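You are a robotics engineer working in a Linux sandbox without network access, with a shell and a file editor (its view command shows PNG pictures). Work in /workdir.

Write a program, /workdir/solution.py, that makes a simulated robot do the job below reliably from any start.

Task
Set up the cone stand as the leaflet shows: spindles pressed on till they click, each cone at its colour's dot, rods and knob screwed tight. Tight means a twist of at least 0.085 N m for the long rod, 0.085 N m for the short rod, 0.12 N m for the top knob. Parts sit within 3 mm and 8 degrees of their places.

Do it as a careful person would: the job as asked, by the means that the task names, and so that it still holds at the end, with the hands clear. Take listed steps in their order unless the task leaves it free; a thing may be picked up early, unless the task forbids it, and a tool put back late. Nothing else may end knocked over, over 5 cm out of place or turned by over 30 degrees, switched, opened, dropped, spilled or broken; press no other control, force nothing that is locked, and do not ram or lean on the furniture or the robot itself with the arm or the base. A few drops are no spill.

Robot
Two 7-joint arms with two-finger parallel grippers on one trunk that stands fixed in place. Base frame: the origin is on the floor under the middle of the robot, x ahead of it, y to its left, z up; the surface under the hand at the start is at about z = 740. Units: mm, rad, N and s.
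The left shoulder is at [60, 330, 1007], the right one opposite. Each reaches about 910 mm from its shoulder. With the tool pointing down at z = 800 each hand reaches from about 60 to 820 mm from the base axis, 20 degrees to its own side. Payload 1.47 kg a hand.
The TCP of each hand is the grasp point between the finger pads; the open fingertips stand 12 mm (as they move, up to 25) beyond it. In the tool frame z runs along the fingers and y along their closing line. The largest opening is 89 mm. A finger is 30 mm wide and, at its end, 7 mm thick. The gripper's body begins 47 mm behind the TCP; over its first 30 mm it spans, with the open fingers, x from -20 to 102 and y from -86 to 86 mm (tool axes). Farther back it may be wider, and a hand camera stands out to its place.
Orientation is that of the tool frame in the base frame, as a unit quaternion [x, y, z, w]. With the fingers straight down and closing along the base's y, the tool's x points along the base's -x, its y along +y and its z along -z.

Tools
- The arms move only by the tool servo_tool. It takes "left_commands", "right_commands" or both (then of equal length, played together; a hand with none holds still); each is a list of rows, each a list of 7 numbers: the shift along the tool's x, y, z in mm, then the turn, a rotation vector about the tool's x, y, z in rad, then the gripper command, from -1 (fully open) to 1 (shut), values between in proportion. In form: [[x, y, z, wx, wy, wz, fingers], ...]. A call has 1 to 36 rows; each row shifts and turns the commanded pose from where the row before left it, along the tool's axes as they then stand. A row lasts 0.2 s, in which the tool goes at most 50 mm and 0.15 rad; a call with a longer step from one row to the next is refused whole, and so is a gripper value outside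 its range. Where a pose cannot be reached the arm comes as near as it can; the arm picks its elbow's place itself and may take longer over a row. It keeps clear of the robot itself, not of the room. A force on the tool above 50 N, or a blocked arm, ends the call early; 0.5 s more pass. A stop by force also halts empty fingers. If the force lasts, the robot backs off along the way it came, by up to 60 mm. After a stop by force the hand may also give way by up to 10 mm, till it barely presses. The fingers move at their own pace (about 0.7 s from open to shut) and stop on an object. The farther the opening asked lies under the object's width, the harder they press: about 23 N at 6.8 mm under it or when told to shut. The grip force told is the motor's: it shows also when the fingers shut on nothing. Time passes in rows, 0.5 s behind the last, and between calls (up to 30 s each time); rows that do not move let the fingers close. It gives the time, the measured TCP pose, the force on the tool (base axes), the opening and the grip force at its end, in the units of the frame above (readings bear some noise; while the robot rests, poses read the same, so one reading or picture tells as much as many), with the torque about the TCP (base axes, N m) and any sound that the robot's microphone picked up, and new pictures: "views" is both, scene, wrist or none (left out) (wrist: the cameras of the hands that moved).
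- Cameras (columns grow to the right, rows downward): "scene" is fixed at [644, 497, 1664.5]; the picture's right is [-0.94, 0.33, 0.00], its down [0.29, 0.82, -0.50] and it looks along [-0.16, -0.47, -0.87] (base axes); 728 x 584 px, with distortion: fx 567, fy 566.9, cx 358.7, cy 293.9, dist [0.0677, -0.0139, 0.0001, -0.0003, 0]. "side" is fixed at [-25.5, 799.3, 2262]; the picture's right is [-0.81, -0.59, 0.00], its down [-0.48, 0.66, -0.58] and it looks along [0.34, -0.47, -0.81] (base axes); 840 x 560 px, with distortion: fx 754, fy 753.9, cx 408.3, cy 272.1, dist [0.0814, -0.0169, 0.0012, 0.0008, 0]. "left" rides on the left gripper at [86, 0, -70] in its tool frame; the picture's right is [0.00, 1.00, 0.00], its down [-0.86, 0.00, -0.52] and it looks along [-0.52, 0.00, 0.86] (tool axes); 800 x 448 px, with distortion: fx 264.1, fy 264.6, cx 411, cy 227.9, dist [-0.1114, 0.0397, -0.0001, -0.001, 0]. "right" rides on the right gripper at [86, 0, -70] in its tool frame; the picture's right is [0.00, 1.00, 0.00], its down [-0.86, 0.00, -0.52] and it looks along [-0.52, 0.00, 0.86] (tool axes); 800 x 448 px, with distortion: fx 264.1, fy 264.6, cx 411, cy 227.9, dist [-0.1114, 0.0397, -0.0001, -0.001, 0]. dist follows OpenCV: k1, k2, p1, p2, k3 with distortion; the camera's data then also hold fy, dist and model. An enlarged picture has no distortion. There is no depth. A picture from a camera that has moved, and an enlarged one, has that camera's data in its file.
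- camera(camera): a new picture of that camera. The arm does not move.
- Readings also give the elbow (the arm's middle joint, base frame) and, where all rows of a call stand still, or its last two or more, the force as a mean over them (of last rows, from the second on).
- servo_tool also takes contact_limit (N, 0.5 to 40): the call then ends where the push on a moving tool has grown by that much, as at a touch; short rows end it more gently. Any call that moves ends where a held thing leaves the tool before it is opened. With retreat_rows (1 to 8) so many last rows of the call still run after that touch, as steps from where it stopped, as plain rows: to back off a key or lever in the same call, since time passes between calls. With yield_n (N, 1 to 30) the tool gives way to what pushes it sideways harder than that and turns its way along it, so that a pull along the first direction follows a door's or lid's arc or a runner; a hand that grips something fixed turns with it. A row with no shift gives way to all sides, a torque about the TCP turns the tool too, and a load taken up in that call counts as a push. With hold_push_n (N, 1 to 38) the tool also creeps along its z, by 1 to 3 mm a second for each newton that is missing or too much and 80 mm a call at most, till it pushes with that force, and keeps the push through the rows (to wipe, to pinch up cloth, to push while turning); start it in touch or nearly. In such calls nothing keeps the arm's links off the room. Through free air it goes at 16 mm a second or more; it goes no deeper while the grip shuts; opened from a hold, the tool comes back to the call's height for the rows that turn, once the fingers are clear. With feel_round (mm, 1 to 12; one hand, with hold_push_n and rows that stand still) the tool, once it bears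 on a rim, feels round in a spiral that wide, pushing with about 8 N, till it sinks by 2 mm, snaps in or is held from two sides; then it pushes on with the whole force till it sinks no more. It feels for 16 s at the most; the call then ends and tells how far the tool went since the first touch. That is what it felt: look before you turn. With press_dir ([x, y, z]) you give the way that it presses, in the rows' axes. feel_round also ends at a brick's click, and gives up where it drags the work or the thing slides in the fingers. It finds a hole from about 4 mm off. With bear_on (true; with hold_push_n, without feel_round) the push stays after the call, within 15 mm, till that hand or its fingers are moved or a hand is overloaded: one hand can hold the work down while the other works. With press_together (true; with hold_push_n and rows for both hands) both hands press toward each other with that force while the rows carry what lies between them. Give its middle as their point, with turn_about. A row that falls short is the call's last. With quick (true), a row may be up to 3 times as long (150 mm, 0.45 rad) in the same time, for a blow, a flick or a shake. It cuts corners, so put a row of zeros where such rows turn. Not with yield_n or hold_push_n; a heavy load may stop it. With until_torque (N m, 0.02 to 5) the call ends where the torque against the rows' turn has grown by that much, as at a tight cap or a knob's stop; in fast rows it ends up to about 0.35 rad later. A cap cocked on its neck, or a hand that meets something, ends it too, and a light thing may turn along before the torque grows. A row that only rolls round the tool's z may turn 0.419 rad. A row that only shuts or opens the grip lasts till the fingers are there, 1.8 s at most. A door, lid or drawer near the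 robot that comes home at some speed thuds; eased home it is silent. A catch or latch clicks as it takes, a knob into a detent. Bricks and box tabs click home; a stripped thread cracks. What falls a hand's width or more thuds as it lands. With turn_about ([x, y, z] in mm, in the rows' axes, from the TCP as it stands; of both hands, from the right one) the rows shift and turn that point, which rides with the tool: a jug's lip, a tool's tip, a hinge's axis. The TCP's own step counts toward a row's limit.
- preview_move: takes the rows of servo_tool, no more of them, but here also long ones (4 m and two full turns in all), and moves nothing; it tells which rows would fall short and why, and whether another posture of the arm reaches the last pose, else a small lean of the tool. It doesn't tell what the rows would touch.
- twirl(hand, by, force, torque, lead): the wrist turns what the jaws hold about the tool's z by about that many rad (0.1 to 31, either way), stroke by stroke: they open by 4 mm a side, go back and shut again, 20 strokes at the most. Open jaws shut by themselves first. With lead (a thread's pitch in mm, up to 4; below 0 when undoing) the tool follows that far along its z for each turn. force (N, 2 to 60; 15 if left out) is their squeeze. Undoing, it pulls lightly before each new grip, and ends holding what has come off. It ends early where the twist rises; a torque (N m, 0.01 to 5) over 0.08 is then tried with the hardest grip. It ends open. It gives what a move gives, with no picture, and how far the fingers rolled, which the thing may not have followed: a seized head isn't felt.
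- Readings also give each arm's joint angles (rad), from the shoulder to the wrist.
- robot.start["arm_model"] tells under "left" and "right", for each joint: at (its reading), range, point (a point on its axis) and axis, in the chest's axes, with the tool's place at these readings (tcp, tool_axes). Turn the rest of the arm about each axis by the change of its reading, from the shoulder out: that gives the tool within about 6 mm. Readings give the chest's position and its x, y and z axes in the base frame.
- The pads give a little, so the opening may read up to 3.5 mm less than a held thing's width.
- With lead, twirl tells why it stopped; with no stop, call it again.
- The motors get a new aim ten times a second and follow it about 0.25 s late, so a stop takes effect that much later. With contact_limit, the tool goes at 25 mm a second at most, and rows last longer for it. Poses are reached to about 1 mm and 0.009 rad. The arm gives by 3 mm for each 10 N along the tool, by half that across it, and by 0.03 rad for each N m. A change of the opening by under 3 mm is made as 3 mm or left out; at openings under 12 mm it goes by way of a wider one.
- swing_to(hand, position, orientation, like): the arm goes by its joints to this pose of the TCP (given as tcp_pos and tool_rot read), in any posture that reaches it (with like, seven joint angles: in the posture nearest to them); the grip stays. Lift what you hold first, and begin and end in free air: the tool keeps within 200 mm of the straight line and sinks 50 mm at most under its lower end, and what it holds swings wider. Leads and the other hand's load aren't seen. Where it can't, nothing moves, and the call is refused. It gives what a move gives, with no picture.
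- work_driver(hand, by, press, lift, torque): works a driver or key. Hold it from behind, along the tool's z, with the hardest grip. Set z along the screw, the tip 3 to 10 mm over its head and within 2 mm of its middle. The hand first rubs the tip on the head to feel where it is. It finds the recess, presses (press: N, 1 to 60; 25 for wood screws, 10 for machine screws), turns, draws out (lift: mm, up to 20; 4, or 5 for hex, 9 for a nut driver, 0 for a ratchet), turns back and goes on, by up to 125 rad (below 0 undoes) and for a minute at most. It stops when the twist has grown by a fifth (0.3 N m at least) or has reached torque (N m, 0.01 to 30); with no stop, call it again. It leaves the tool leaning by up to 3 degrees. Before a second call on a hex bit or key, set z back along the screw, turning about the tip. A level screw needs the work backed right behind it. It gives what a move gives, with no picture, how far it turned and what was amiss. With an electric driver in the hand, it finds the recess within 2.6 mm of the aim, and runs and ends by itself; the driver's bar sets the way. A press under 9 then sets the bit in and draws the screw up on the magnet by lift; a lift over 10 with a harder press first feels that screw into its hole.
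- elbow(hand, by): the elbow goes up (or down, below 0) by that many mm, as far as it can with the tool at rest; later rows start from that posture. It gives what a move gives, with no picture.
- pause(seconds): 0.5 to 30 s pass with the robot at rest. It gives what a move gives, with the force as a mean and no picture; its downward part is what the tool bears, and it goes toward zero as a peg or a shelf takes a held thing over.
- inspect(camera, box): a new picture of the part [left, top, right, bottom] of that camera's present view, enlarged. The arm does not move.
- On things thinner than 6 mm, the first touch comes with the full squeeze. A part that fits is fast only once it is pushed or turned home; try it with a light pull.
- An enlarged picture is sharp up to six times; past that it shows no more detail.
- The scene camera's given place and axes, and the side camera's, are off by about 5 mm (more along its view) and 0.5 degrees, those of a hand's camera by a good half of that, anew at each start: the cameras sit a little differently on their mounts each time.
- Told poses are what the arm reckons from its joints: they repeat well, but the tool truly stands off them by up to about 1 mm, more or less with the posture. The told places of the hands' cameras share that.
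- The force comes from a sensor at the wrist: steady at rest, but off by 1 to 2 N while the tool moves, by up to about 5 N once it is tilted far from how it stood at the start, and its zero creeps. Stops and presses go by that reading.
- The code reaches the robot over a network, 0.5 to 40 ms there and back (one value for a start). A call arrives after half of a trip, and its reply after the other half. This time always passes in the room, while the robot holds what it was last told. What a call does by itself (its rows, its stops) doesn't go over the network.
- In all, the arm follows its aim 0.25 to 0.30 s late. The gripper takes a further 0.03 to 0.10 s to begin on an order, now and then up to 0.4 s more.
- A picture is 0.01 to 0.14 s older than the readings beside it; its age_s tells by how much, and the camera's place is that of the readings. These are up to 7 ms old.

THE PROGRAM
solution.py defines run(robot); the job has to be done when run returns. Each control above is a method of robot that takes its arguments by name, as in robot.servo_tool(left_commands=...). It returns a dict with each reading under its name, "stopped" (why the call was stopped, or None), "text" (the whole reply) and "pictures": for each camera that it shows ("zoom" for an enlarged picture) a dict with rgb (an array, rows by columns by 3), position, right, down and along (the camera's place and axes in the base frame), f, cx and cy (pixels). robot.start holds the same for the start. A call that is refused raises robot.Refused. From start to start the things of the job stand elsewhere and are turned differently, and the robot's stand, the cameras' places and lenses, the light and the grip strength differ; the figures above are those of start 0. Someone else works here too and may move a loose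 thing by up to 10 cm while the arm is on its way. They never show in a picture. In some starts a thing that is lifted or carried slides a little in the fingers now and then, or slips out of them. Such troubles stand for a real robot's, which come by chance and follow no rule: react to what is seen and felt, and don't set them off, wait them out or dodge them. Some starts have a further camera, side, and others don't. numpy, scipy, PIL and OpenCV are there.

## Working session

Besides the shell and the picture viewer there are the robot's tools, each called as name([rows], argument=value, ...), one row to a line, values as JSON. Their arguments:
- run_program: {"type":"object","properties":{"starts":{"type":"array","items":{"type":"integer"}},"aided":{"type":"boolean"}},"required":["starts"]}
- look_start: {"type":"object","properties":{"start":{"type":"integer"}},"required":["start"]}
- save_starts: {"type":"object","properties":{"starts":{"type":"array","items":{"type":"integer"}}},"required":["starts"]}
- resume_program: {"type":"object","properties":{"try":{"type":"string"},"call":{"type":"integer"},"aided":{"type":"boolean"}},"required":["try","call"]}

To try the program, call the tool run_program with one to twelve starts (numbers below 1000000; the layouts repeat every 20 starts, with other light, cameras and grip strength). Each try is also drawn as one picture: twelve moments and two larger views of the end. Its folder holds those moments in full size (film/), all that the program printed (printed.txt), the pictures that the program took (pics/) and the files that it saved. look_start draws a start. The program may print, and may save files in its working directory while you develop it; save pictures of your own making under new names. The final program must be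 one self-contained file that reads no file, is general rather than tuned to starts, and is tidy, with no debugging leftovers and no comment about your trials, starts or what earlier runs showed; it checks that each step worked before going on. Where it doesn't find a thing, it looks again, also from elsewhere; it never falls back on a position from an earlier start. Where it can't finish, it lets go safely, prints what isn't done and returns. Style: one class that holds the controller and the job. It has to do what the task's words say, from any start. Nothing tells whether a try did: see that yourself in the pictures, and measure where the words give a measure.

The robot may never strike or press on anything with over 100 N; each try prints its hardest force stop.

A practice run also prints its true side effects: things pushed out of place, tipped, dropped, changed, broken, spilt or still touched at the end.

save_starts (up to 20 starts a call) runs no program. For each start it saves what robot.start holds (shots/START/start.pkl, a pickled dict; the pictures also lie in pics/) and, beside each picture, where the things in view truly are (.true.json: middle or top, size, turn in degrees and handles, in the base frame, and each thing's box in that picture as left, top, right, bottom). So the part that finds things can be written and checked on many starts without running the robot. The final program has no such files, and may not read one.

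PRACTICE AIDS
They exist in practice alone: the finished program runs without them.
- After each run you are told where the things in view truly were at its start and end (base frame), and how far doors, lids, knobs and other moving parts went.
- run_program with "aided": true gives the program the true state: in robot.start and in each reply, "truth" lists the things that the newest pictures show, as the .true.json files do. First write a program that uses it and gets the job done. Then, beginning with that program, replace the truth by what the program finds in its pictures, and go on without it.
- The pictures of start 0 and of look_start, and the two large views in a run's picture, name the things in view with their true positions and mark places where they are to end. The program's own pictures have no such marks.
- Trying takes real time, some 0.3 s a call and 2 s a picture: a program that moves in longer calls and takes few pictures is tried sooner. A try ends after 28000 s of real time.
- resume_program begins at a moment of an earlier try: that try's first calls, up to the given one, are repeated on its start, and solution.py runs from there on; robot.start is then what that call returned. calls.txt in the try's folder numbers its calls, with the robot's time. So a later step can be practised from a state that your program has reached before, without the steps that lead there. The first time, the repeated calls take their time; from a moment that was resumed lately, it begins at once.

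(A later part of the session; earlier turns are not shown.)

```bash
cd /workdir; cat src/a_vision.py
```

```text
"""Sets up the thread cone stand: spindles, pads, holders, rods, cones, guide ring and knob.

Lengths are in mm and angles in rad, in the robot's base frame unless said otherwise.
A round part's pose is the middle of its foot and the direction of its axis.
"""
from functools import lru_cache, partial
from itertools import permutations, product
from types import SimpleNamespace as Record

import cv2
import numpy as np
from numpy.linalg import norm, solve, svd
from scipy.ndimage import gaussian_filter1d
from scipy.optimize import least_squares
from scipy.spatial.transform import Rotation

UP = np.array([0.0, 0.0, 1.0])
DEG = np.pi / 180
THIRD = 2 * np.pi / 3
WHOLE = (-np.inf, np.inf)
PLUMB, STANDING = np.cos(6 * DEG), np.cos(37 * DEG)

# ---------------------------------------------------------------- the kit

PLATE_HALF, PLATE_THICK = 90.0, 14.0
STUD_OFFSET, DOT_OFFSET, DOT_RADIUS = 49.2, 77.2, 7.8
CORNERS = np.array([[1.0, 1, 0], [-1, 1, 0], [-1, -1, 0], [1, -1, 0]])
COLOURS = ("green", "yellow", "red", "blue")
TRAY_FLOOR, TRAY_RIM, RIM_WIDTH = 6.0, 10.5, 4.0
TRAY_HALVES = ((115.5, 153.5), (135.5, 153.5))
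RING_RADIUS, RING_WIRE = 68.4, 1.6
EASEL_SLOPE, EASEL_HEIGHT = 2.1, 320.0

# Profiles as (radius, height, edge that shows from every side), from the foot's axis round to the top's.
PROFILES = {
    "stud": [(9, 0, 0), (3, 0, 1), (3, 6.9, 0), (1.9, 8, 1), (0, 8, 0)],
    "centre stud": [(9, 0, 0), (3, 0, 1), (3, 8.9, 0), (1.9, 10, 1), (0, 10, 0)],
    "spindle": [(3.1, 8, 0), (3.1, 0.8, 1), (3.9, 0, 0), (7.3, 0, 0), (8, 0.7, 1), (8, 11.3, 1), (7.3, 12, 0),
                (4, 12, 0), (4, 56.5, 0), (2.7, 58, 1), (0, 58, 0)],
    "pad": [(8.7, 4, 0), (8.7, 0, 0), (25.2, 0, 0), (26, 0.8, 0), (26, 8.2, 0), (25.2, 9, 0), (8.9, 9, 1), (8.7, 4, 0)],
    "holder": [(4.4, 20, 0), (4.4, 0, 1), (16.7, 0, 0), (12.7, 34, 0), (4.4, 34, 1), (4.4, 20, 0)],
    "long rod": [(3, 8, 0), (3, 0, 1), (8.4, 0, 0), (9, 0.6, 0), (9, 94.5, 1), (8.5, 95, 0), (3, 95, 0),
                 (3, 103.8, 0), (1.9, 105, 0), (0, 105, 0)],
    "short rod": [(3, 8, 0), (3, 0, 0), (8.4, 0, 0), (9, 0.6, 0), (9, 62.2, 0), (8.5, 62.8, 0), (3, 62.8, 1),
                  (3, 87.8, 0), (1.9, 89, 1), (0, 89, 0)],
    "cone": [(20, 20, 0), (23, 0, 1), (25, 0, 0), (25, 3, 0), (24.6, 4.6, 1), (17, 85.7, 0), (10.5, 85.7, 1),
             (9.3, 94, 0), (7.9, 94, 1), (7.9, 80, 0)],
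    "ring": [(3.4, 9, 0), (3.4, 0, 1), (10.4, 0, 0), (11, 0.6, 0), (11, 17.4, 1), (10.4, 18, 0),
             (4.2, 18, 1), (3.4, 17, 0)],
    "knob": [(3, 5, 0), (3, 0, 1), (9.5, 0, 0), (9.5, 6.2, 0), (14, 6.2, 0), (14, 15.8, 0), (12.1, 18, 1), (0, 18, 0)],
}
# The slopes (degrees) of a lying part's axis.
LYING_SLOPES = {"spindle": (-4,), "pad": (0,), "holder": (-7,), "long rod": (0,), "short rod": (0,), "cone": (-5,),
                "knob": (0, 20)}
# How light a part may look, as a share of the plate's white.
LIGHTNESS = {"spindle": (0.15, 1.5), "pad": (0, 0.45), "holder": (0.4, 2), "long rod": (0.15, 1.5),
             "short rod": (0, 0.4), "ring": (0.3, 2), "knob": (0, 0.4)}
# The rating from which a part counts as surely found. The parts that are easiest to tell are looked for first.
SURE = {"cone": 0.7, "ring": 0.7, "pad": 0.7, "holder": 0.66, "short rod": 0.66, "knob": 0.68, "long rod": 0.58,
        "spindle": 0.55}


# ---------------------------------------------------------------- geometry

def unit(v):
    return v / norm(v, axis=-1, keepdims=True)


def turn(vector):
    return Rotation.from_rotvec(np.array(vector, float)).as_matrix()


def turn_vector(matrix):
    return Rotation.from_matrix(matrix).as_rotvec()


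def swing(a, b):
    """The least turn that takes direction a to direction b."""
    cross = np.cross(a, b)
    size = norm(cross)
    return np.eye(3) if size < 1e-9 else turn(cross / size * np.arctan2(size, a @ b))


def frame_about(axis):
    """A turn that takes the upright to some direction."""
    return swing(UP, axis) if axis[2] > -0.9 else swing(-UP, axis) @ np.diag([1.0, -1, -1])


def heading(yaw):
    return np.array([np.cos(yaw), np.sin(yaw), 0.0])


def bearing(direction):
    return np.arctan2(direction[1], direction[0])


def angle(a, b):
    return float(np.arccos(np.clip(unit(a) @ unit(b), -1, 1)))


def apart(a, b):
    """The distance between points as seen from above."""
    return norm(np.subtract(a, b)[..., :2], axis=-1)


def wrapped(a, period=2 * np.pi):
    return (a + period / 2) % period - period / 2


def build_shape(profile):
    """Samples a profile's circles and flanks once, so that contours are quick to draw."""
    points = np.array(profile, float)
    steps = np.diff(points[:, :2], axis=0)
    normals = unit(np.c_[steps[:, 1], -steps[:, 0]])
    circles, flanks = [], []
    for i in range(1, len(points) - 1):
        r, h, marked = points[i]
        convex = steps[i - 1, 0] * steps[i, 1] - steps[i - 1, 1] * steps[i, 0] > 0
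        count = int(np.clip(r * 3.2, 16, 56))
        if convex or marked:
            circles += [(r, h, t, marked, *normals[i - 1], *normals[i])
                        for t in (np.arange(count) + 0.5) * 2 * np.pi / count]
        if steps[i, 1] > 4:
            count = int(np.clip(steps[i, 1] / 2.2, 4, 22))
            flanks += [(*(points[i, :2] + w * steps[i]), side, steps[i, 0] / steps[i, 1])
                       for w in (np.arange(count) + 0.5) / count for side in (1, -1)]
    rising = np.flatnonzero(steps[:, 1] > 0)
    outer = np.concatenate([points[i:i + 2, :2] + [[0, 1e-4], [0, 0]] for i in rising])
    return Record(circles=np.array(circles).T, flanks=np.array(flanks).T, radii=outer[:, 0], heights=outer[:, 1],
                  length=outer[-1, 1], radius=outer[:, 0].max())


SHAPES = {kind: build_shape(profile) for kind, profile in PROFILES.items()}


def radius_at(kind, height):
    return np.interp(height, SHAPES[kind].heights, SHAPES[kind].radii, left=0, right=0)


def part(kind, foot, axis=UP, **more):
    """A thing and its pose. `spoke` is the direction of one of the ring's spokes; `cover` lists what may hide it;
    `shown` gives the heights between which it is looked at; `play` is how unsure its height is."""
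    usual = {"spoke": np.zeros(3), "colour": None, "cover": (), "shown": WHOLE, "play": 0.0, "parts": (), "score": 0.0}
    return Record(kind=kind, foot=np.array(foot, float), axis=np.array(axis, float), **{**usual, **more})


def moved(thing, **changes):
    return Record(**{**vars(thing), **changes})


def carried(thing, position, axes):
    """A thing given in a frame, seen from outside that frame."""
    return moved(thing, foot=position + axes @ thing.foot, axis=axes @ thing.axis, spoke=axes @ thing.spoke)


def point_on(thing, height):
    return thing.foot + np.multiply.outer(height, thing.axis)


def middle(thing):
    return point_on(thing, SHAPES[thing.kind].length / 2 if thing.kind in SHAPES else 0)


def on_plate(plate, local):
    return plate.foot + np.asarray(local) @ turn(UP * plate.yaw).T


def parts_on(plate):
    return [carried(thing, plate.foot, turn(UP * plate.yaw)) for thing in plate.parts]


def distance_to(thing, points):
    """About how far some points are from a part; 0 inside it."""
    height = (points - thing.foot) @ thing.axis
    nearest = np.clip(height, 0.01, SHAPES[thing.kind].length - 0.01)
    outward = norm(points - point_on(thing, height), axis=-1) - radius_at(thing.kind, nearest)
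    return np.hypot(np.maximum(outward, 0), height - nearest)


def unhidden(points, tangents, eye, things):
    """Those points of a contour that none of some parts hides from an eye."""
    for thing in things:
        rays = points[:, None] + unit(eye - points)[:, None] * np.arange(3, 180, 4.0)[:, None]
        shown = distance_to(thing, rays).min(axis=1) > 0.5
        points, tangents = points[shown], tangents[shown]
    return points, tangents


def circle(radius, count):
    t = (np.arange(count) + 0.5) * 2 * np.pi / count
    out = np.c_[np.cos(t), np.sin(t), 0 * t]
    return radius * out, np.cross(UP, out)


def plate_contour(plate, eye):
    """The plate's dots, those of its top edges that face away from the eye, and the cones on it."""
    rim, along = circle(DOT_RADIUS, 20)
    points, tangents = [rim + c * DOT_OFFSET for c in CORNERS], [along] * 4
    local_eye = turn(UP * plate.yaw).T @ (eye - plate.foot)
    for out in map(heading, np.arange(4) * np.pi / 2):
        if local_eye @ out < PLATE_HALF - 10:
            side = np.cross(UP, out)
            points.append(out * (PLATE_HALF - 0.3) + np.outer(np.linspace(-66, 66, 6), side))
            tangents.append(np.tile(side, (6, 1)))
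    cones = [thing for thing in parts_on(plate) if thing.kind == "cone"]
    flat = unhidden(on_plate(plate, np.vstack(points)), np.vstack(tangents) @ turn(UP * plate.yaw).T, eye, cones)
    return tuple(map(np.vstack, zip(flat, *[[column[::4] for column in contour(cone, eye)] for cone in cones])))


def rim_of(tray, margin, count):
    """Points and tangents along the top of a tray's rim, at some distance outward from its inner edge."""
    corners = on_plate(tray, CORNERS * np.r_[tray.half + margin, 0] + UP * (TRAY_RIM - TRAY_FLOOR))
    sides = np.roll(corners, -1, axis=0) - corners
    points = corners + ((np.arange(count) + 0.5) / count)[:, None, None] * sides
    return points.reshape(-1, 3), np.tile(unit(sides), (count, 1))


def contour(thing, eye):
    """Points and tangents of the edges that a thing shows to an eye."""
    if thing.kind == "tray":
        return tuple(map(np.vstack, zip(rim_of(thing, 0, 13), rim_of(thing, RIM_WIDTH, 4))))
    if thing.kind == "plate":
        return plate_contour(thing, eye)
    if thing.kind == "dot":
        rim, along = circle(DOT_RADIUS, 32)
        return thing.foot + rim, along
    shape = SHAPES[thing.kind]
    high = (eye - thing.foot) @ thing.axis
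    toward = eye - thing.foot - high * thing.axis + [1e-6, 2e-6, 3e-6]
    away = norm(toward)
    frame = np.array([toward / away, np.cross(thing.axis, toward / away), thing.axis])
    r, h, t, marked, r1, h1, r2, h2 = shape.circles
    before, after = (nr * (away * np.cos(t) - r) + nh * (high - h) > 0 for nr, nh in ((r1, h1), (r2, h2)))
    shown = (before != after) | (before & (marked > 0))
    r, h, t = r[shown], h[shown], t[shown]
    points, tangents = [np.c_[r * np.cos(t), r * np.sin(t), h]], [np.c_[-np.sin(t), np.cos(t), 0 * t]]
    r, h, side, slope = shape.flanks
    cos = (r + slope * (high - h)) / away
    sin = side * np.sqrt(np.maximum(1 - cos ** 2, 0))
    points.append(np.c_[r * cos, r * sin, h][abs(cos) < 1])
    tangents.append(np.c_[slope * cos, slope * sin, 1 + 0 * h][abs(cos) < 1])
    if thing.kind == "ring":
        for radius in (RING_RADIUS - RING_WIRE, RING_RADIUS + RING_WIRE):
            rim, along = circle(radius, 24)
            points.append(rim + UP * RING_WIRE)
            tangents.append(along)
        for third in np.arange(3 if thing.spoke.any() else 0) * THIRD:
            out = turn(UP * third) @ frame @ thing.spoke
            for side in np.cross(UP, out) * [[RING_WIRE], [-RING_WIRE]]:
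                points.append(np.outer(np.linspace(20, 60, 8), out) + side + UP * RING_WIRE)
                tangents.append(np.tile(out, (8, 1)))
    points, tangents = np.vstack(points), np.vstack(tangents)
    rays = points[:, None] + unit([away, 0, high] - points)[:, None] * np.geomspace(1.5, shape.length + 20, 18)[:, None]
    hidden = (np.hypot(rays[..., 0], rays[..., 1]) < radius_at(thing.kind, rays[..., 2]) - 0.2).any(axis=1)
    hidden |= (points[:, 2] < thing.shown[0]) | (points[:, 2] > thing.shown[1])
    return unhidden(thing.foot + points[~hidden] @ frame, unit(tangents[~hidden]) @ frame, eye, thing.cover)


# ---------------------------------------------------------------- pictures

RECENT_MAPS = {}


def make_view(picture, fix):
    """An enlarged picture with its camera, the camera's mounting error taken out.

    `blind` marks pixels that show nothing of the table; `heeded` marks those whose edges count.
    """
    u, _, v = svd(np.array([picture["right"], picture["down"], picture["along"]], float))
    axes, rgb = turn(fix[3:]) @ u @ v, np.ascontiguousarray(picture["rgb"])
    lens = np.array([[picture["f"], 0, picture["cx"] - 0.5], [0, picture["f"], picture["cy"] - 0.5], [0, 0, 1]])
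    eye = np.array(picture["position"], float) + (u @ v).T @ fix[:3]
    return Record(picture=picture, rgb=rgb, f=picture["f"], matrix=lens @ axes, eye=eye, key=object(), busy=None,
                  blind=np.zeros(rgb.shape[:2], np.uint8), heeded=np.uint8(1),
                  edges=lru_cache(1)(partial(edge_strengths, rgb)))


def project(view, points):
    q = (points - view.eye) @ view.matrix.T
    return q[..., :2] / np.maximum(q[..., 2:], 1e-3)


def in_sight(view, pixels, margin=2):
    rows, columns = view.rgb.shape[:2]
    framed = ((pixels >= margin) & (pixels < [columns - margin, rows - margin])).all(axis=-1)
    at = np.where(framed[..., None], pixels, 0).astype(int)
    return framed & (view.blind[at[..., 1], at[..., 0]] == 0)


def sample(image, pixels):
    pixels = np.clip(pixels, -9, 9999).astype(np.float32)
    return cv2.remap(image, pixels[..., 0], pixels[..., 1], cv2.INTER_LINEAR, borderMode=cv2.BORDER_REPLICATE)


def colour_at(view, points):
    """The median colour at those of some points that are in sight, or None."""
    pixels = project(view, points)
    pixels = pixels[in_sight(view, pixels)]
    return np.median(sample(view.rgb, pixels[None])[0], axis=0) if len(pixels) >= 0.3 * len(points) else None


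def colour_name(rgb):
    if rgb is None or rgb.max() - rgb.min() < 0.2 * rgb.max() + 5:
        return None
    hue = cv2.cvtColor(np.float32([[rgb]]) / 255, cv2.COLOR_RGB2HSV)[0, 0, 0]
    return "red" if hue < 20 or hue > 320 else "yellow" if hue < 75 else "green" if hue < 180 else "blue"


def evened(rgb):
    """Brightness on a scale that gives dark and light parts about equally strong edges."""
    return np.sqrt(rgb.astype(np.float32) + 12) * 22


def edge_strengths(rgb):
    """For eight directions, how clear an edge runs that way at each pixel."""
    image = cv2.GaussianBlur(evened(rgb), (0, 0), 0.9)
    gx, gy = (cv2.Sobel(image, cv2.CV_32F, *order, scale=1 / 8) for order in ((1, 0), (0, 1)))
    xx, yy, xy = (cv2.GaussianBlur((a * b).mean(axis=2), (0, 0), 0.8) for a, b in ((gx, gx), (gy, gy), (gx, gy)))
    power = np.hypot(xx - yy, 2 * xy) + 1e-6
    strength = np.sqrt(power)
    strength = np.maximum(strength - 0.8 * cv2.blur(np.minimum(strength, 3), (15, 15)), 0)
    clear = strength ** 2 / (strength ** 2 + 2.0 ** 2) * 255
    cos, sin = (xx - yy) / power, 2 * xy / power
    alignments = (cos * np.float32(np.cos(t)) + sin * np.float32(np.sin(t)) for t in np.arange(8) * np.pi / 4)
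    return [(clear * np.clip((alignment - 0.6) / 0.3, 0, 1)).astype(np.uint8) for alignment in alignments]


def edge_maps(view, reach):
    """How clear an edge runs each way within some pixels of each pixel. The maps are large, so only a few are kept."""
    reach = int(round(reach))
    maps = RECENT_MAPS.pop((view.key, reach), None)
    if maps is None:
        disc = cv2.getStructuringElement(cv2.MORPH_ELLIPSE, (2 * reach + 1,) * 2)
        edges = [strengths * view.heeded for strengths in view.edges()]
        maps = np.array([cv2.addWeighted(cv2.dilate(m, disc), 0.8, m, 0.2, 0) for m in edges])
        maps[:, [0, -1]] = maps[:, :, [0, -1]] = 60
        np.copyto(maps, 60, where=view.blind > 0)
    RECENT_MAPS[view.key, reach] = maps
    if len(RECENT_MAPS) > 24:
        del RECENT_MAPS[next(iter(RECENT_MAPS))]
    return maps


def image_normals(view, points, tangents):
    pixels = project(view, points)
    along = unit(project(view, points + 0.1 * tangents) - pixels + 1e-9)
    return pixels, along[:, ::-1] * [1, -1]


def match(view, thing, shifts, tolerance, most=70):
    """How well a thing's contour lies on the picture's edges (0 to 1), for each of many shifts."""
    points, tangents = contour(thing, view.eye)
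    if len(points) < 8:
        return np.zeros(len(shifts))
    some = np.linspace(0, len(points) - 1, min(most, len(points))).astype(int)
    _, normals = image_normals(view, points[some], tangents[some])
    maps = edge_maps(view, tolerance * view.f / (50 * round(norm(thing.foot - view.eye) / 50 + 0.5)))
    way = np.round(np.arctan2(normals[:, 1], normals[:, 0]) * 8 / np.pi).astype(np.int32) % 8
    a = ((points[some] - view.eye) @ view.matrix.T).astype(np.float32)
    b = (shifts @ view.matrix.T).astype(np.float32)
    depth = np.maximum(a[:, 2] + b[:, 2:], 1)
    columns = np.clip((a[:, 0] + b[:, :1]) / depth + 0.5, 0, maps.shape[2] - 1).astype(np.int32)
    rows = np.clip((a[:, 1] + b[:, 1:2]) / depth + 0.5, 0, maps.shape[1] - 1).astype(np.int32)
    return maps.ravel().take((way * maps.shape[1] + rows) * maps.shape[2] + columns).mean(axis=1) / 255


def grid(half, step, first=(1, 0, 0), second=(0, 1, 0)):
    """Points on a square about the origin, spanned by two directions."""
    ticks = np.arange(-round(half / step), round(half / step) + 1.0) * step
    return (ticks[:, None, None] * np.array(first) + ticks[None, :, None] * np.array(second)).reshape(-1, 3)


def edge_offsets(view, thing, reach):
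    """Contour points in sight, their plane normals, and how far (mm) the nearest clear edge is from each."""
    points, tangents = contour(thing, view.eye)
    pixels, normals = image_normals(view, points, tangents)
    seen = in_sight(view, pixels, 3)
    total = len(points)
    points, tangents, pixels, normals = points[seen], tangents[seen], pixels[seen], normals[seen]
    if len(points) < 6:
        return points[:0], points[:0], np.zeros(0), np.zeros(0), total
    planes = unit(np.cross(tangents, points - view.eye))
    scale = ((project(view, points + 0.1 * planes) - pixels) * normals).sum(axis=1) * 10
    span = max(2.0, reach * np.median(abs(scale)))
    steps = np.arange(-span - 4, span + 4.1, 0.5)
    line = pixels[:, None] + normals[:, None] * steps[:, None]
    profile = sum(evened(sample(view.rgb, line + k * normals[:, None, ::-1] * [1, -1])) for k in (-1.5, 0, 1.5)) / 3
    slope = np.sqrt(((gaussian_filter1d(profile, 1.6, axis=1, order=1) * 2) ** 2).mean(axis=2))
    peak = (slope >= np.roll(slope, 1, 1)) & (slope > np.roll(slope, -1, 1)) & (abs(steps) <= span)
    clear = slope ** 2 / (slope ** 2 + 3.0 ** 2) * peak
    i, j = np.arange(len(points)), (clear * np.exp(-(steps / span) ** 2)).argmax(axis=1)
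    a, b, c = slope[i, j - 1], slope[i, j], slope[i, j + 1]
    offsets = steps[j] + 0.25 * np.clip((a - c) / np.minimum(a - 2 * b + c, -1e-6), -1, 1)
    return points, planes, offsets / scale, clear[i, j], total


def refine(views, thing, slack=(9, 9, 9), lean=0.3, reaches=(1.6, 1.1, 0.8, 0.6, 0.5)):
    """Fits a thing to the edges in some views, within about `slack` (mm) and `lean` (rad) of its given pose."""
    stiff = np.diag(0.5 / np.r_[slack, lean, lean, 1.0 if thing.kind == "plate" else lean] ** 2)
    change = np.zeros(6)
    for reach in reaches:
        centre = middle(thing)
        points, planes, offsets, clear = (np.concatenate(column) for column in
                                          zip(*[edge_offsets(view, thing, reach)[:4] for view in views]))
        rows = np.c_[planes, np.cross(points - centre, planes)]
        step = np.zeros(6)
        for _ in range(4):
            weights = clear / (1 + ((offsets - rows @ step) / (reach * 0.4)) ** 2)
            step = solve(rows.T * weights @ rows + stiff, rows.T * weights @ offsets - stiff @ change)
        change += step
        if thing.kind == "plate":
            thing = moved(thing, foot=thing.foot + step[:3], yaw=thing.yaw + step[5])
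        else:
            spin = turn(step[3:])
            thing = moved(thing, foot=centre + step[:3] + spin @ (thing.foot - centre), axis=spin @ thing.axis)
    return moved(thing, score=min(support(view, thing) for view in views))


def support(view, thing):
    """The share of a thing's contour that lies on clear edges."""
    allowed = 0.45 + 0.5 * norm(thing.foot - view.eye) / view.f
    _, _, offsets, clear, total = edge_offsets(view, thing, 1.3 * allowed)
    return float((np.minimum(clear / 0.4, 1) * (abs(offsets) < allowed)).sum() / max(len(clear), 0.6 * total, 1))


def best_fit(views, guesses, shifts, tolerance):
    """The best of some guessed poses, each tried at many shifts."""
    fits = []
    for guess in guesses:
        scores = np.mean([match(view, guess, shifts, tolerance) for view in views], axis=0)
        fits.append(moved(guess, foot=guess.foot + shifts[scores.argmax()], score=scores.max()))
    return max(fits, key=lambda fit: fit.score)


def search_plate(view, plate, half, yaws):
    """The plate within some distance and turn of where it was thought to be, at the range where it seems to be."""
    plate = best_fit([view], [moved(plate, yaw=plate.yaw + yaw) for yaw in yaws], grid(half, 4), 2.8)
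    shifts = np.vstack([grid(5, 1) + (plate.foot - view.eye) * share for share in np.linspace(-0.06, 0.06, 13)])
    return best_fit([view], [moved(plate, yaw=plate.yaw + yaw) for yaw in np.arange(-3, 3.1, 0.75) * DEG], shifts, 0.7)


def seen_dots(view, plate):
    """The plate's dots that show clearly, by the number of their corner."""
    places = on_plate(plate, CORNERS * DOT_OFFSET)
    dots = [best_fit([view], [part("dot", place)], grid(4, 0.8), 0.8) for place in places]
    dots = [refine([view], dot, slack=(3, 3, 0.02), lean=0.001) for dot in dots]
    return {i: dot for i, dot in enumerate(dots) if dot.score > 0.75}


def mounting_error(views, plate):
    """From several views of the plate's dots: the camera's mounting error, the plate's pose and the misfit."""
    sightings = []
    for view in views:
        dots = seen_dots(view, search_plate(view, plate, 28, np.array([-3, 0, 3]) * DEG))
        if len(dots) >= 2:
            sightings.append((view, list(dots), project(view, np.array([dot.foot for dot in dots.values()]))))

    def misfit(x):
        places = on_plate(moved(plate, foot=x[6:9], yaw=x[9] / 100), CORNERS * DOT_OFFSET)
        rows = [(project(make_view(view.picture, x[:6] / [1, 1, 1, 100, 100, 100]), places[corners]) - pixels).ravel()
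                * norm(view.eye - plate.foot) / view.f for view, corners, pixels in sightings]
        return np.concatenate(rows + [x[:6] * [0.1, 0.1, 0.1, 0.4, 0.4, 0.4], [(x[8] - plate.foot[2]) * 0.1]])

    fit = least_squares(misfit, np.r_[np.zeros(6), plate.foot, plate.yaw * 100], loss="soft_l1", f_scale=0.4)
    error = np.sqrt(np.mean(fit.fun[:-7] ** 2)) if len(sightings) >= 4 else np.inf
    return fit.x[:6] / [1, 1, 1, 100, 100, 100], moved(plate, foot=fit.x[6:9], yaw=fit.x[9] / 100), error
```

```bash
cd /workdir; cat src/a_wfind.py
```

```text
# ---------------------------------------------------------------- finding things

def sees(view, thing):
    return bool(in_sight(view, project(view, point_on(thing, np.array([0, SHAPES[thing.kind].length])))).all())


def shade(view, rgb):
    """Colours as shares of the plate's white."""
    return rgb / view.white


def top_view(views, centre, step):
    """The median colour, over some views, of a level grid of points; NaN where none shows it."""
    x, y = np.meshgrid(np.arange(-420, 421, step), np.arange(-760, 761, step), indexing="ij")
    points, strips = centre + np.dstack([x, y, 0 * x]), []
    for strip in np.array_split(points, 16):
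        layers = np.sort([np.where(in_sight(view, pixels)[..., None], shade(view, sample(view.rgb, pixels)), np.inf)
                          for view in views for pixels in [project(view, strip)]], axis=0)
        count = np.isfinite(layers[..., :1]).sum(axis=0)
        median = np.take_along_axis(layers, (np.maximum(count - 1, 0) // 2)[None], 0)[0]
        strips.append(np.where(count > 0, median, np.nan))
    return points, np.vstack(strips)


def regions(mask, points, smallest):
    """The outlines of a mask's larger patches, as points."""
    mask = cv2.morphologyEx(mask.astype(np.uint8), cv2.MORPH_OPEN, np.ones((5, 5)))
    outlines = [points[c[:, 0, 1], c[:, 0, 0], :2].astype(np.float32)
                for c in cv2.findContours(mask, cv2.RETR_EXTERNAL, cv2.CHAIN_APPROX_SIMPLE)[0]]
    return [outline for outline in outlines if cv2.contourArea(outline) > smallest]


def within(box, points, margin=0.0):
    local = (points - box.foot) @ turn(UP * box.yaw)
    return (abs(local[..., :2]) < box.half + margin).all(axis=-1)


def inside(outline, point):
    """How far a point is inside an outline on the table; below 0 outside it."""
    return cv2.pointPolygonTest(outline, (float(point[0]), float(point[1])), True)


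def find_trays_and_leaflet(views, plate):
    """The grey trays as rectangles, and the outlines of other large pale things, such as the leaflet."""
    points, colours = top_view(views, plate.foot - UP * (PLATE_THICK - TRAY_FLOOR), 2.0)
    blueness = colours[..., 2] / (colours[..., 0] + 1e-3)
    neutral = (blueness > 0.84) & (blueness < 1.4) & ~within(moved(plate, half=PLATE_HALF), points, 4)
    fits, trays = [], []
    for outline in regions(neutral & (colours[..., 1] < 0.9), points, 25000):
        centre, _, yaw = cv2.minAreaRect(outline)
        guesses = [part("tray", [*centre, points[0, 0, 2]], yaw=(yaw + quarter + off) * DEG, half=np.array(half))
                   for half in TRAY_HALVES for quarter in (0, 90) for off in (-3, -1.5, 0, 1.5, 3)]
        near = sorted(views, key=lambda view: -in_sight(view, project(view, rim_of(guesses[0], 0, 9)[0])).sum())[:4]
        tray = best_fit(near, guesses, grid(48, 3), 2.5)
        guesses = [moved(tray, yaw=tray.yaw + off * DEG) for off in np.arange(-1.5, 1.6, 0.25)]
        fits.append(best_fit(near, guesses, grid(5, 0.7), 0.8))
    for tray in sorted(fits, key=lambda fit: -fit.score):
        if tray.score > 0.48 and len(trays) < len(TRAY_HALVES) and not any(within(other, tray.foot) for other in trays):
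            trays.append(tray)
            neutral &= ~within(tray, points, 8)
    pale = neutral & (colours[..., 1] > 0.3) & (points[..., 0] > plate.foot[0] - 50)
    return trays, [cv2.convexHull(outline)[:, 0] for outline in regions(pale, points, 8000)]


def easel_points(outline, table):
    """Points all over a board that leans back within an outline, as the leaflet does, and down its sides."""
    corners = cv2.approxPolyDP(outline, 8, True)[:, 0]
    sides = np.roll(corners, -1, axis=0) - corners
    front = sides[np.argmax(abs(sides[:, 1]) * (corners[:, 0] + sides[:, 0] / 2 <= outline[:, 0].mean()))]
    back = unit(np.array([front[1], -front[0]]) * np.sign(front[1]))
    edge = np.vstack([np.linspace(a, b, int(norm(b - a) / 10) + 2) for a, b in zip(outline, np.roll(outline, 1, 0))])
    face = [spot for spot in outline.mean(axis=0) + grid(400, 10)[:, :2] if inside(outline, spot) > 0]
    spots = np.vstack([edge] + face)
    tops = np.minimum(10 + EASEL_SLOPE * (spots @ back - (edge @ back).min()), EASEL_HEIGHT)
    skirts = [[*spot, height] for spot, top in zip(edge, tops) for height in np.arange(0, top, 12)]
    return np.vstack([np.c_[spots, tops], skirts]) + UP * table


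def resting_poses(kind, rarity):
    """The ways that a part can rest, each with its middle over the origin.

    Rarity 0 is as it was laid out, 1 as it falls on a level top, 2 as it falls onto other things.
    """
    lying, length = LYING_SLOPES.get(kind, ()), SHAPES[kind].length
    if rarity == 0:
        ways = [(90, 0)] + [(slope, 0) for slope in lying if kind == "spindle"]
    elif rarity == 1:
        ways = [(slope, 0) for slope in lying if kind != "spindle"] + [(-90, 0)] * (kind in ("holder", "knob"))
    else:
        ways = [(slope + more, lift) for slope in lying[:1] for more, lift in ((-16, 0), (16, 0), (0, 9))]
        ways += [(90, 9), (78, 0), (62, 0)] if length < 40 else [(79, 0), (68, 0)] if kind == "cone" else []
        ways += [(-90, 9), (-70, 0)] if kind in ("holder", "knob") else []
    poses = []
    for slope, lift in ways:
        spacing = 360 if abs(slope) == 90 else (10 if length > 40 else 20) * (2 if abs(slope) > 60 else 1)
        for yaw in np.arange(0, 360, spacing) * DEG:
            axis = heading(yaw) * np.cos(slope * DEG) + UP * np.sin(slope * DEG)
            pose = part(kind, -axis * length / 2, axis, play=6.0 * (rarity == 2))
            poses.append(moved(pose, foot=pose.foot + UP * (lift - surface(pose)[:, 2].min())))
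    return poses


def skin(thing, eye):
    """Points on the side of a part that faces an eye."""
    if thing.kind == "pad":
        return thing.foot + thing.axis * 9 + circle(18, 16)[0] @ frame_about(thing.axis).T
    heights = np.linspace(0.15, 0.75, 12) * SHAPES[thing.kind].length
    toward = eye - thing.foot
    toward = unit(toward - (toward @ thing.axis) * thing.axis + 1e-6)
    return np.vstack([point_on(thing, heights) + np.outer(radius_at(thing.kind, heights), turn(thing.axis * a) @ toward)
                      for a in (-0.5, 0, 0.5)])


def looks_right(view, thing):
    """Whether the colour inside a part's contour suits its kind. The long rod mirrors what it stands on."""
    rgb = colour_at(view, skin(thing, view.eye))
    if rgb is None:
        return False
    colour = shade(view, rgb)
    tint = np.ptp(colour) / (colour.max() + 0.1)
    if thing.kind == "cone":
        return tint > 0.25
    low, high = LIGHTNESS.get(thing.kind, (0, 2))
    return tint < (0.48 if thing.kind == "long rod" else 0.33) and low < colour.mean() < high


def rating(views, thing, tolerance=0.7):
    """How well a part fits the views that show it: by its edges, marked down where its colour is wrong."""
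    scores = [match(view, thing, np.zeros((1, 3)), tolerance + norm(thing.foot - view.eye) / view.f / 2, 200)[0]
              * (1 if looks_right(view, thing) else 0.6) for view in views if sees(view, thing)]
    scores = np.sort(scores)[len(scores) // 4:]
    return float(np.mean(scores)) * (1 if len(scores) > 1 or len(views) == 1 else 0.7) if len(scores) else 0.0


def busy(view, points):
    """How much edge there is near some points' places in a picture; 1 out of sight."""
    if view.busy is None:
        view.busy = cv2.blur(edge_maps(view, 2).max(axis=0), (21, 21))
    pixels = project(view, points)
    return np.where(in_sight(view, pixels, 8), sample(view.busy, pixels[None])[0] / 255, 1.0)


def candidates(views, poses, cells, most):
    """The best places for a part in some poses, among cells of floor points. A partly hidden cell gets more views."""
    fits = []
    for points in cells:
        centre = points.mean(axis=0)
        shares = [(in_sight(view, project(view, points[::7] + middle(poses[0]))).mean(), view)
                  for view in sorted(views, key=lambda view: norm(view.eye - centre))]
        shares = [(share, view) for share, view in shares if share > 0.35]
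        near = [view for _, view in shares[:3 if all(share > 0.9 for share, _ in shares[:3]) else 5]]
        if len(near) < min(2, len(views)):
            continue
        if poses[0].kind == "spindle":
            points = points[np.min([busy(view, points + middle(poses[0])) for view in near[:3]], axis=0) > 0.15]
        for pose in poses if len(points) else ():
            guess = moved(pose, foot=pose.foot + centre)
            scores = np.sort([match(view, guess, points - centre, 2.2, 48) for view in near], axis=0)[-3:].mean(axis=0)
            for _ in range(2):
                best = scores.argmax()
                fits.append(moved(pose, foot=pose.foot + points[best], score=scores[best]))
                scores = scores * (norm(points - points[best], axis=1) > 15)
    chosen = []
    for fit in sorted(fits, key=lambda fit: -fit.score):
        if len(chosen) < most and all(norm(middle(fit) - middle(other)) > 10 or fit.axis @ other.axis < 0.5
                                      for other in chosen):
            chosen.append(fit)
    return chosen


def tilted(thing, tilts):
    """A part tilted about its middle by each of some turns."""
    centre = middle(thing)
    return [carried(moved(thing, foot=thing.foot - centre), centre, turn(tilt)) for tilt in tilts]


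def stacked(shifts, heights):
    return np.vstack([shifts + UP * height for height in heights])


def settle(views, thing, play, hinge=None):
    """A part's pose fitted closely to some views, with its rating.

    `play` is how unsure its height is; `hinge`, if given, is the only axis that it can have tilted about.
    """
    near = [view for view in views if sees(view, thing)]
    if not near:
        return moved(thing, score=0.0)
    if play > 3:
        tilts = grid(24, 6) @ frame_about(thing.axis).T if hinge is None else np.outer(np.arange(-60, 61, 5), hinge)
        shifts = stacked(grid(play, play / 5), np.linspace(-play, play, 9))
        thing, play = best_fit(near, tilted(thing, tilts * DEG), shifts, 1.4), 2.0
    if play == 0:
        thing = refine(near, best_fit(near, [thing], grid(4, 0.7), 0.8), slack=(3, 3, 0.2), lean=0.001)
    else:
        tilts = grid(8, 4) @ frame_about(thing.axis).T if hinge is None else np.outer(np.arange(-12, 13, 1.5), hinge)
        thing = best_fit(near, tilted(thing, tilts * DEG), stacked(grid(4, 1), (-play, 0, play)), 0.9)
        thing = refine(near, thing, slack=(3, 3, play), lean=0.1 if hinge is None else 0.004)
    score = rating(views, thing)
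    if thing.kind == "cone":
        colours = [shade(view, rgb) for view in near if (rgb := colour_at(view, skin(thing, view.eye))) is not None]
        thing = moved(thing, colour=colour_name(200 * np.median(colours, axis=0)) if colours else None)
    if thing.kind == "ring":
        spokes = [moved(thing, spoke=frame_about(thing.axis) @ heading(a * DEG)) for a in np.arange(0, 120, 0.75)]
        thing = max(spokes, key=lambda ring: sum(match(view, ring, np.zeros((1, 3)), 0.6, 400)[0] for view in near[:3]))
    return moved(thing, score=score)


def has_slid(view, hold):
    """Whether a held part's foot shows well away from where it was in the fingers, or the part doesn't show there."""
    thing, sideways = carried(hold, view.position, view.axes), view.axes[:, 1]
    across = unit(np.cross(sideways, thing.foot - view.eye))
    shifts = grid(12, 0.25, across, sideways)
    shifts = shifts[abs(shifts @ sideways) < 1.1]
    near = abs(shifts @ across) <= (4 if hold.kind == "cone" else 2.5)
    foot = match(view, moved(thing, shown=(-1, 19)), shifts, 0.45, 150)
    whole = match(view, thing, shifts[near], 0.45, 150)
    return foot[~near].max() > max(foot[near].max(), 0.45) or (foot[near].max() < 0.4 and whole.max() < 0.42)


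def overlap(a, b):
    heights = np.linspace(0.1, 0.9, 7) * SHAPES[a.kind].length
    return bool((distance_to(b, point_on(a, heights)) < 0.7 * radius_at(a.kind, heights)).any())


def floor_at(world, points):
    """The height of the table, a tray's floor or the plate under some points."""
    table = world.plate.foot[2] - PLATE_THICK
    heights = np.where(within(moved(world.plate, half=PLATE_HALF), points), table + PLATE_THICK, table)
    for tray in world.trays:
        heights = np.where(within(tray, points, RIM_WIDTH / 2), table + TRAY_FLOOR, heights)
    return heights


def height_play(world, thing):
    """How unsure a resting part's height is: not at all where it stands on one floor, more where it bridges two."""
    if np.ptp(floor_at(world, surface(thing))) > 0:
        return max(thing.play, 3.0)
    return max(thing.play, 0.0 if abs(thing.axis[2]) > PLUMB else 0.7)


def wires_of(ring):
    spokes = [np.outer(np.arange(11, 68, 2.0), turn(ring.axis * a) @ ring.spoke) for a in np.arange(3) * THIRD]
    return point_on(ring, RING_WIRE) + np.vstack([circle(RING_RADIUS, 200)[0] @ frame_about(ring.axis).T] + spokes)


def surface(thing):
    """Points all over a part's outside."""
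    length = SHAPES[thing.kind].length
    heights = np.linspace(0.01, length - 0.01, int(length / 6) + 2)[:, None, None]
    points = (circle(1, 20)[0] * radius_at(thing.kind, heights) + UP * heights).reshape(-1, 3)
    points = thing.foot + points @ frame_about(thing.axis).T
    return np.vstack([points, wires_of(thing)[::3] + RING_WIRE * UP]) if thing.kind == "ring" else points


def blot_out(view, points):
    """Marks the pixels that some convex thing covers as showing nothing."""
    cv2.fillConvexPoly(view.blind, cv2.convexHull(np.clip(project(view, points), -3e4, 3e4).astype(np.int32)), 1)


def without_lines(view, points):
    """A view that has no edges along some lines of points, such as rims and wires."""
    heeded = np.ones(view.rgb.shape[:2], np.uint8)
    for pixel, distance in zip(np.clip(project(view, points), -99, 9999), norm(points - view.eye, axis=1)):
        cv2.circle(heeded, tuple(map(int, pixel.round())), int(3.5 * view.f / distance + 1), 0, -1)
    return moved(view, heeded=heeded, key=object(), busy=None)


def floor_cells(world, centre, half):
    """The floor round some point as cells of closely spaced points, without what the leaflet covers."""
    cells = []
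    for shift in grid(half, 75):
        points = centre + shift + grid(36, 3)
        points[:, 2] = floor_at(world, points)
        if -310 < shift[0] < 455 and all(inside(wall, centre + shift) < 25 for wall in world.walls):
            cells.append(points)
    return cells


def admit(found, fit, fixed, most):
    """Some found parts with one more, unless it clashes with a fixed part or with one that fits nearly as well."""
    def clashes(thing):
        return overlap(fit, thing) or overlap(thing, fit)

    if any(map(clashes, fixed)) or sum(thing.kind == fit.kind for thing in found) >= most:
        return found
    if any(clashes(thing) and fit.score <= thing.score + 0.1 for thing in found):
        return found
    return [thing for thing in found if not clashes(thing)] + [fit]


def is_plausible(world, fit):
    """Whether a fit is good enough, clear of the leaflet, and not one that a closer look has disproved."""
    disproved = any(thing.kind == fit.kind and thing.axis @ fit.axis > 0.9 and overlap(fit, thing)
                    for thing in world.mistaken)
    walled = any(inside(wall, middle(fit)) > 0 for wall in world.walls)
    return fit.score > SURE[fit.kind] - 0.15 and not disproved and not walled


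def find_parts(views, world, known, wanted, lost):
    """Up to the wanted number of loose parts of each kind, some of which may be known.

    Rarer poses are tried where some are missing or doubtful, the rarest only for a kind that may have been lost.
    """
    found, cells = [], floor_cells(world, world.plate.foot, 600)
    wanted = {kind: count - sum(thing.kind == kind for thing in known) for kind, count in wanted.items()}
    for rarity, (kind, count) in product(range(3), wanted.items()):
        fits = [thing for thing in found if thing.kind == kind]
        poses = resting_poses(kind, rarity) if rarity < 2 or kind == lost else []
        enough = SURE[kind] + 0.15 * (kind == lost and rarity == 1)
        if not poses or sum(fit.score > enough for fit in fits) >= count:
            continue
        found = [thing for thing in found if thing.kind != kind]
        lines = [rim_of(tray, RIM_WIDTH / 2, 110)[0] for tray in world.trays]
        lines += [wires_of(thing) for thing in found if thing.kind == "ring"]
        plain = [without_lines(view, np.vstack(lines)) for view in views] if kind == "spindle" and lines else views
        guesses = candidates(plain, poses, cells, 3 * count + 6)
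        fits += [settle(plain, guess, height_play(world, guess)) for guess in guesses]
        for fit in sorted(fits, key=lambda fit: -fit.score):
            if is_plausible(world, fit):
                found = admit(found, fit, known + parts_on(world.plate), count)
    return found + known
```

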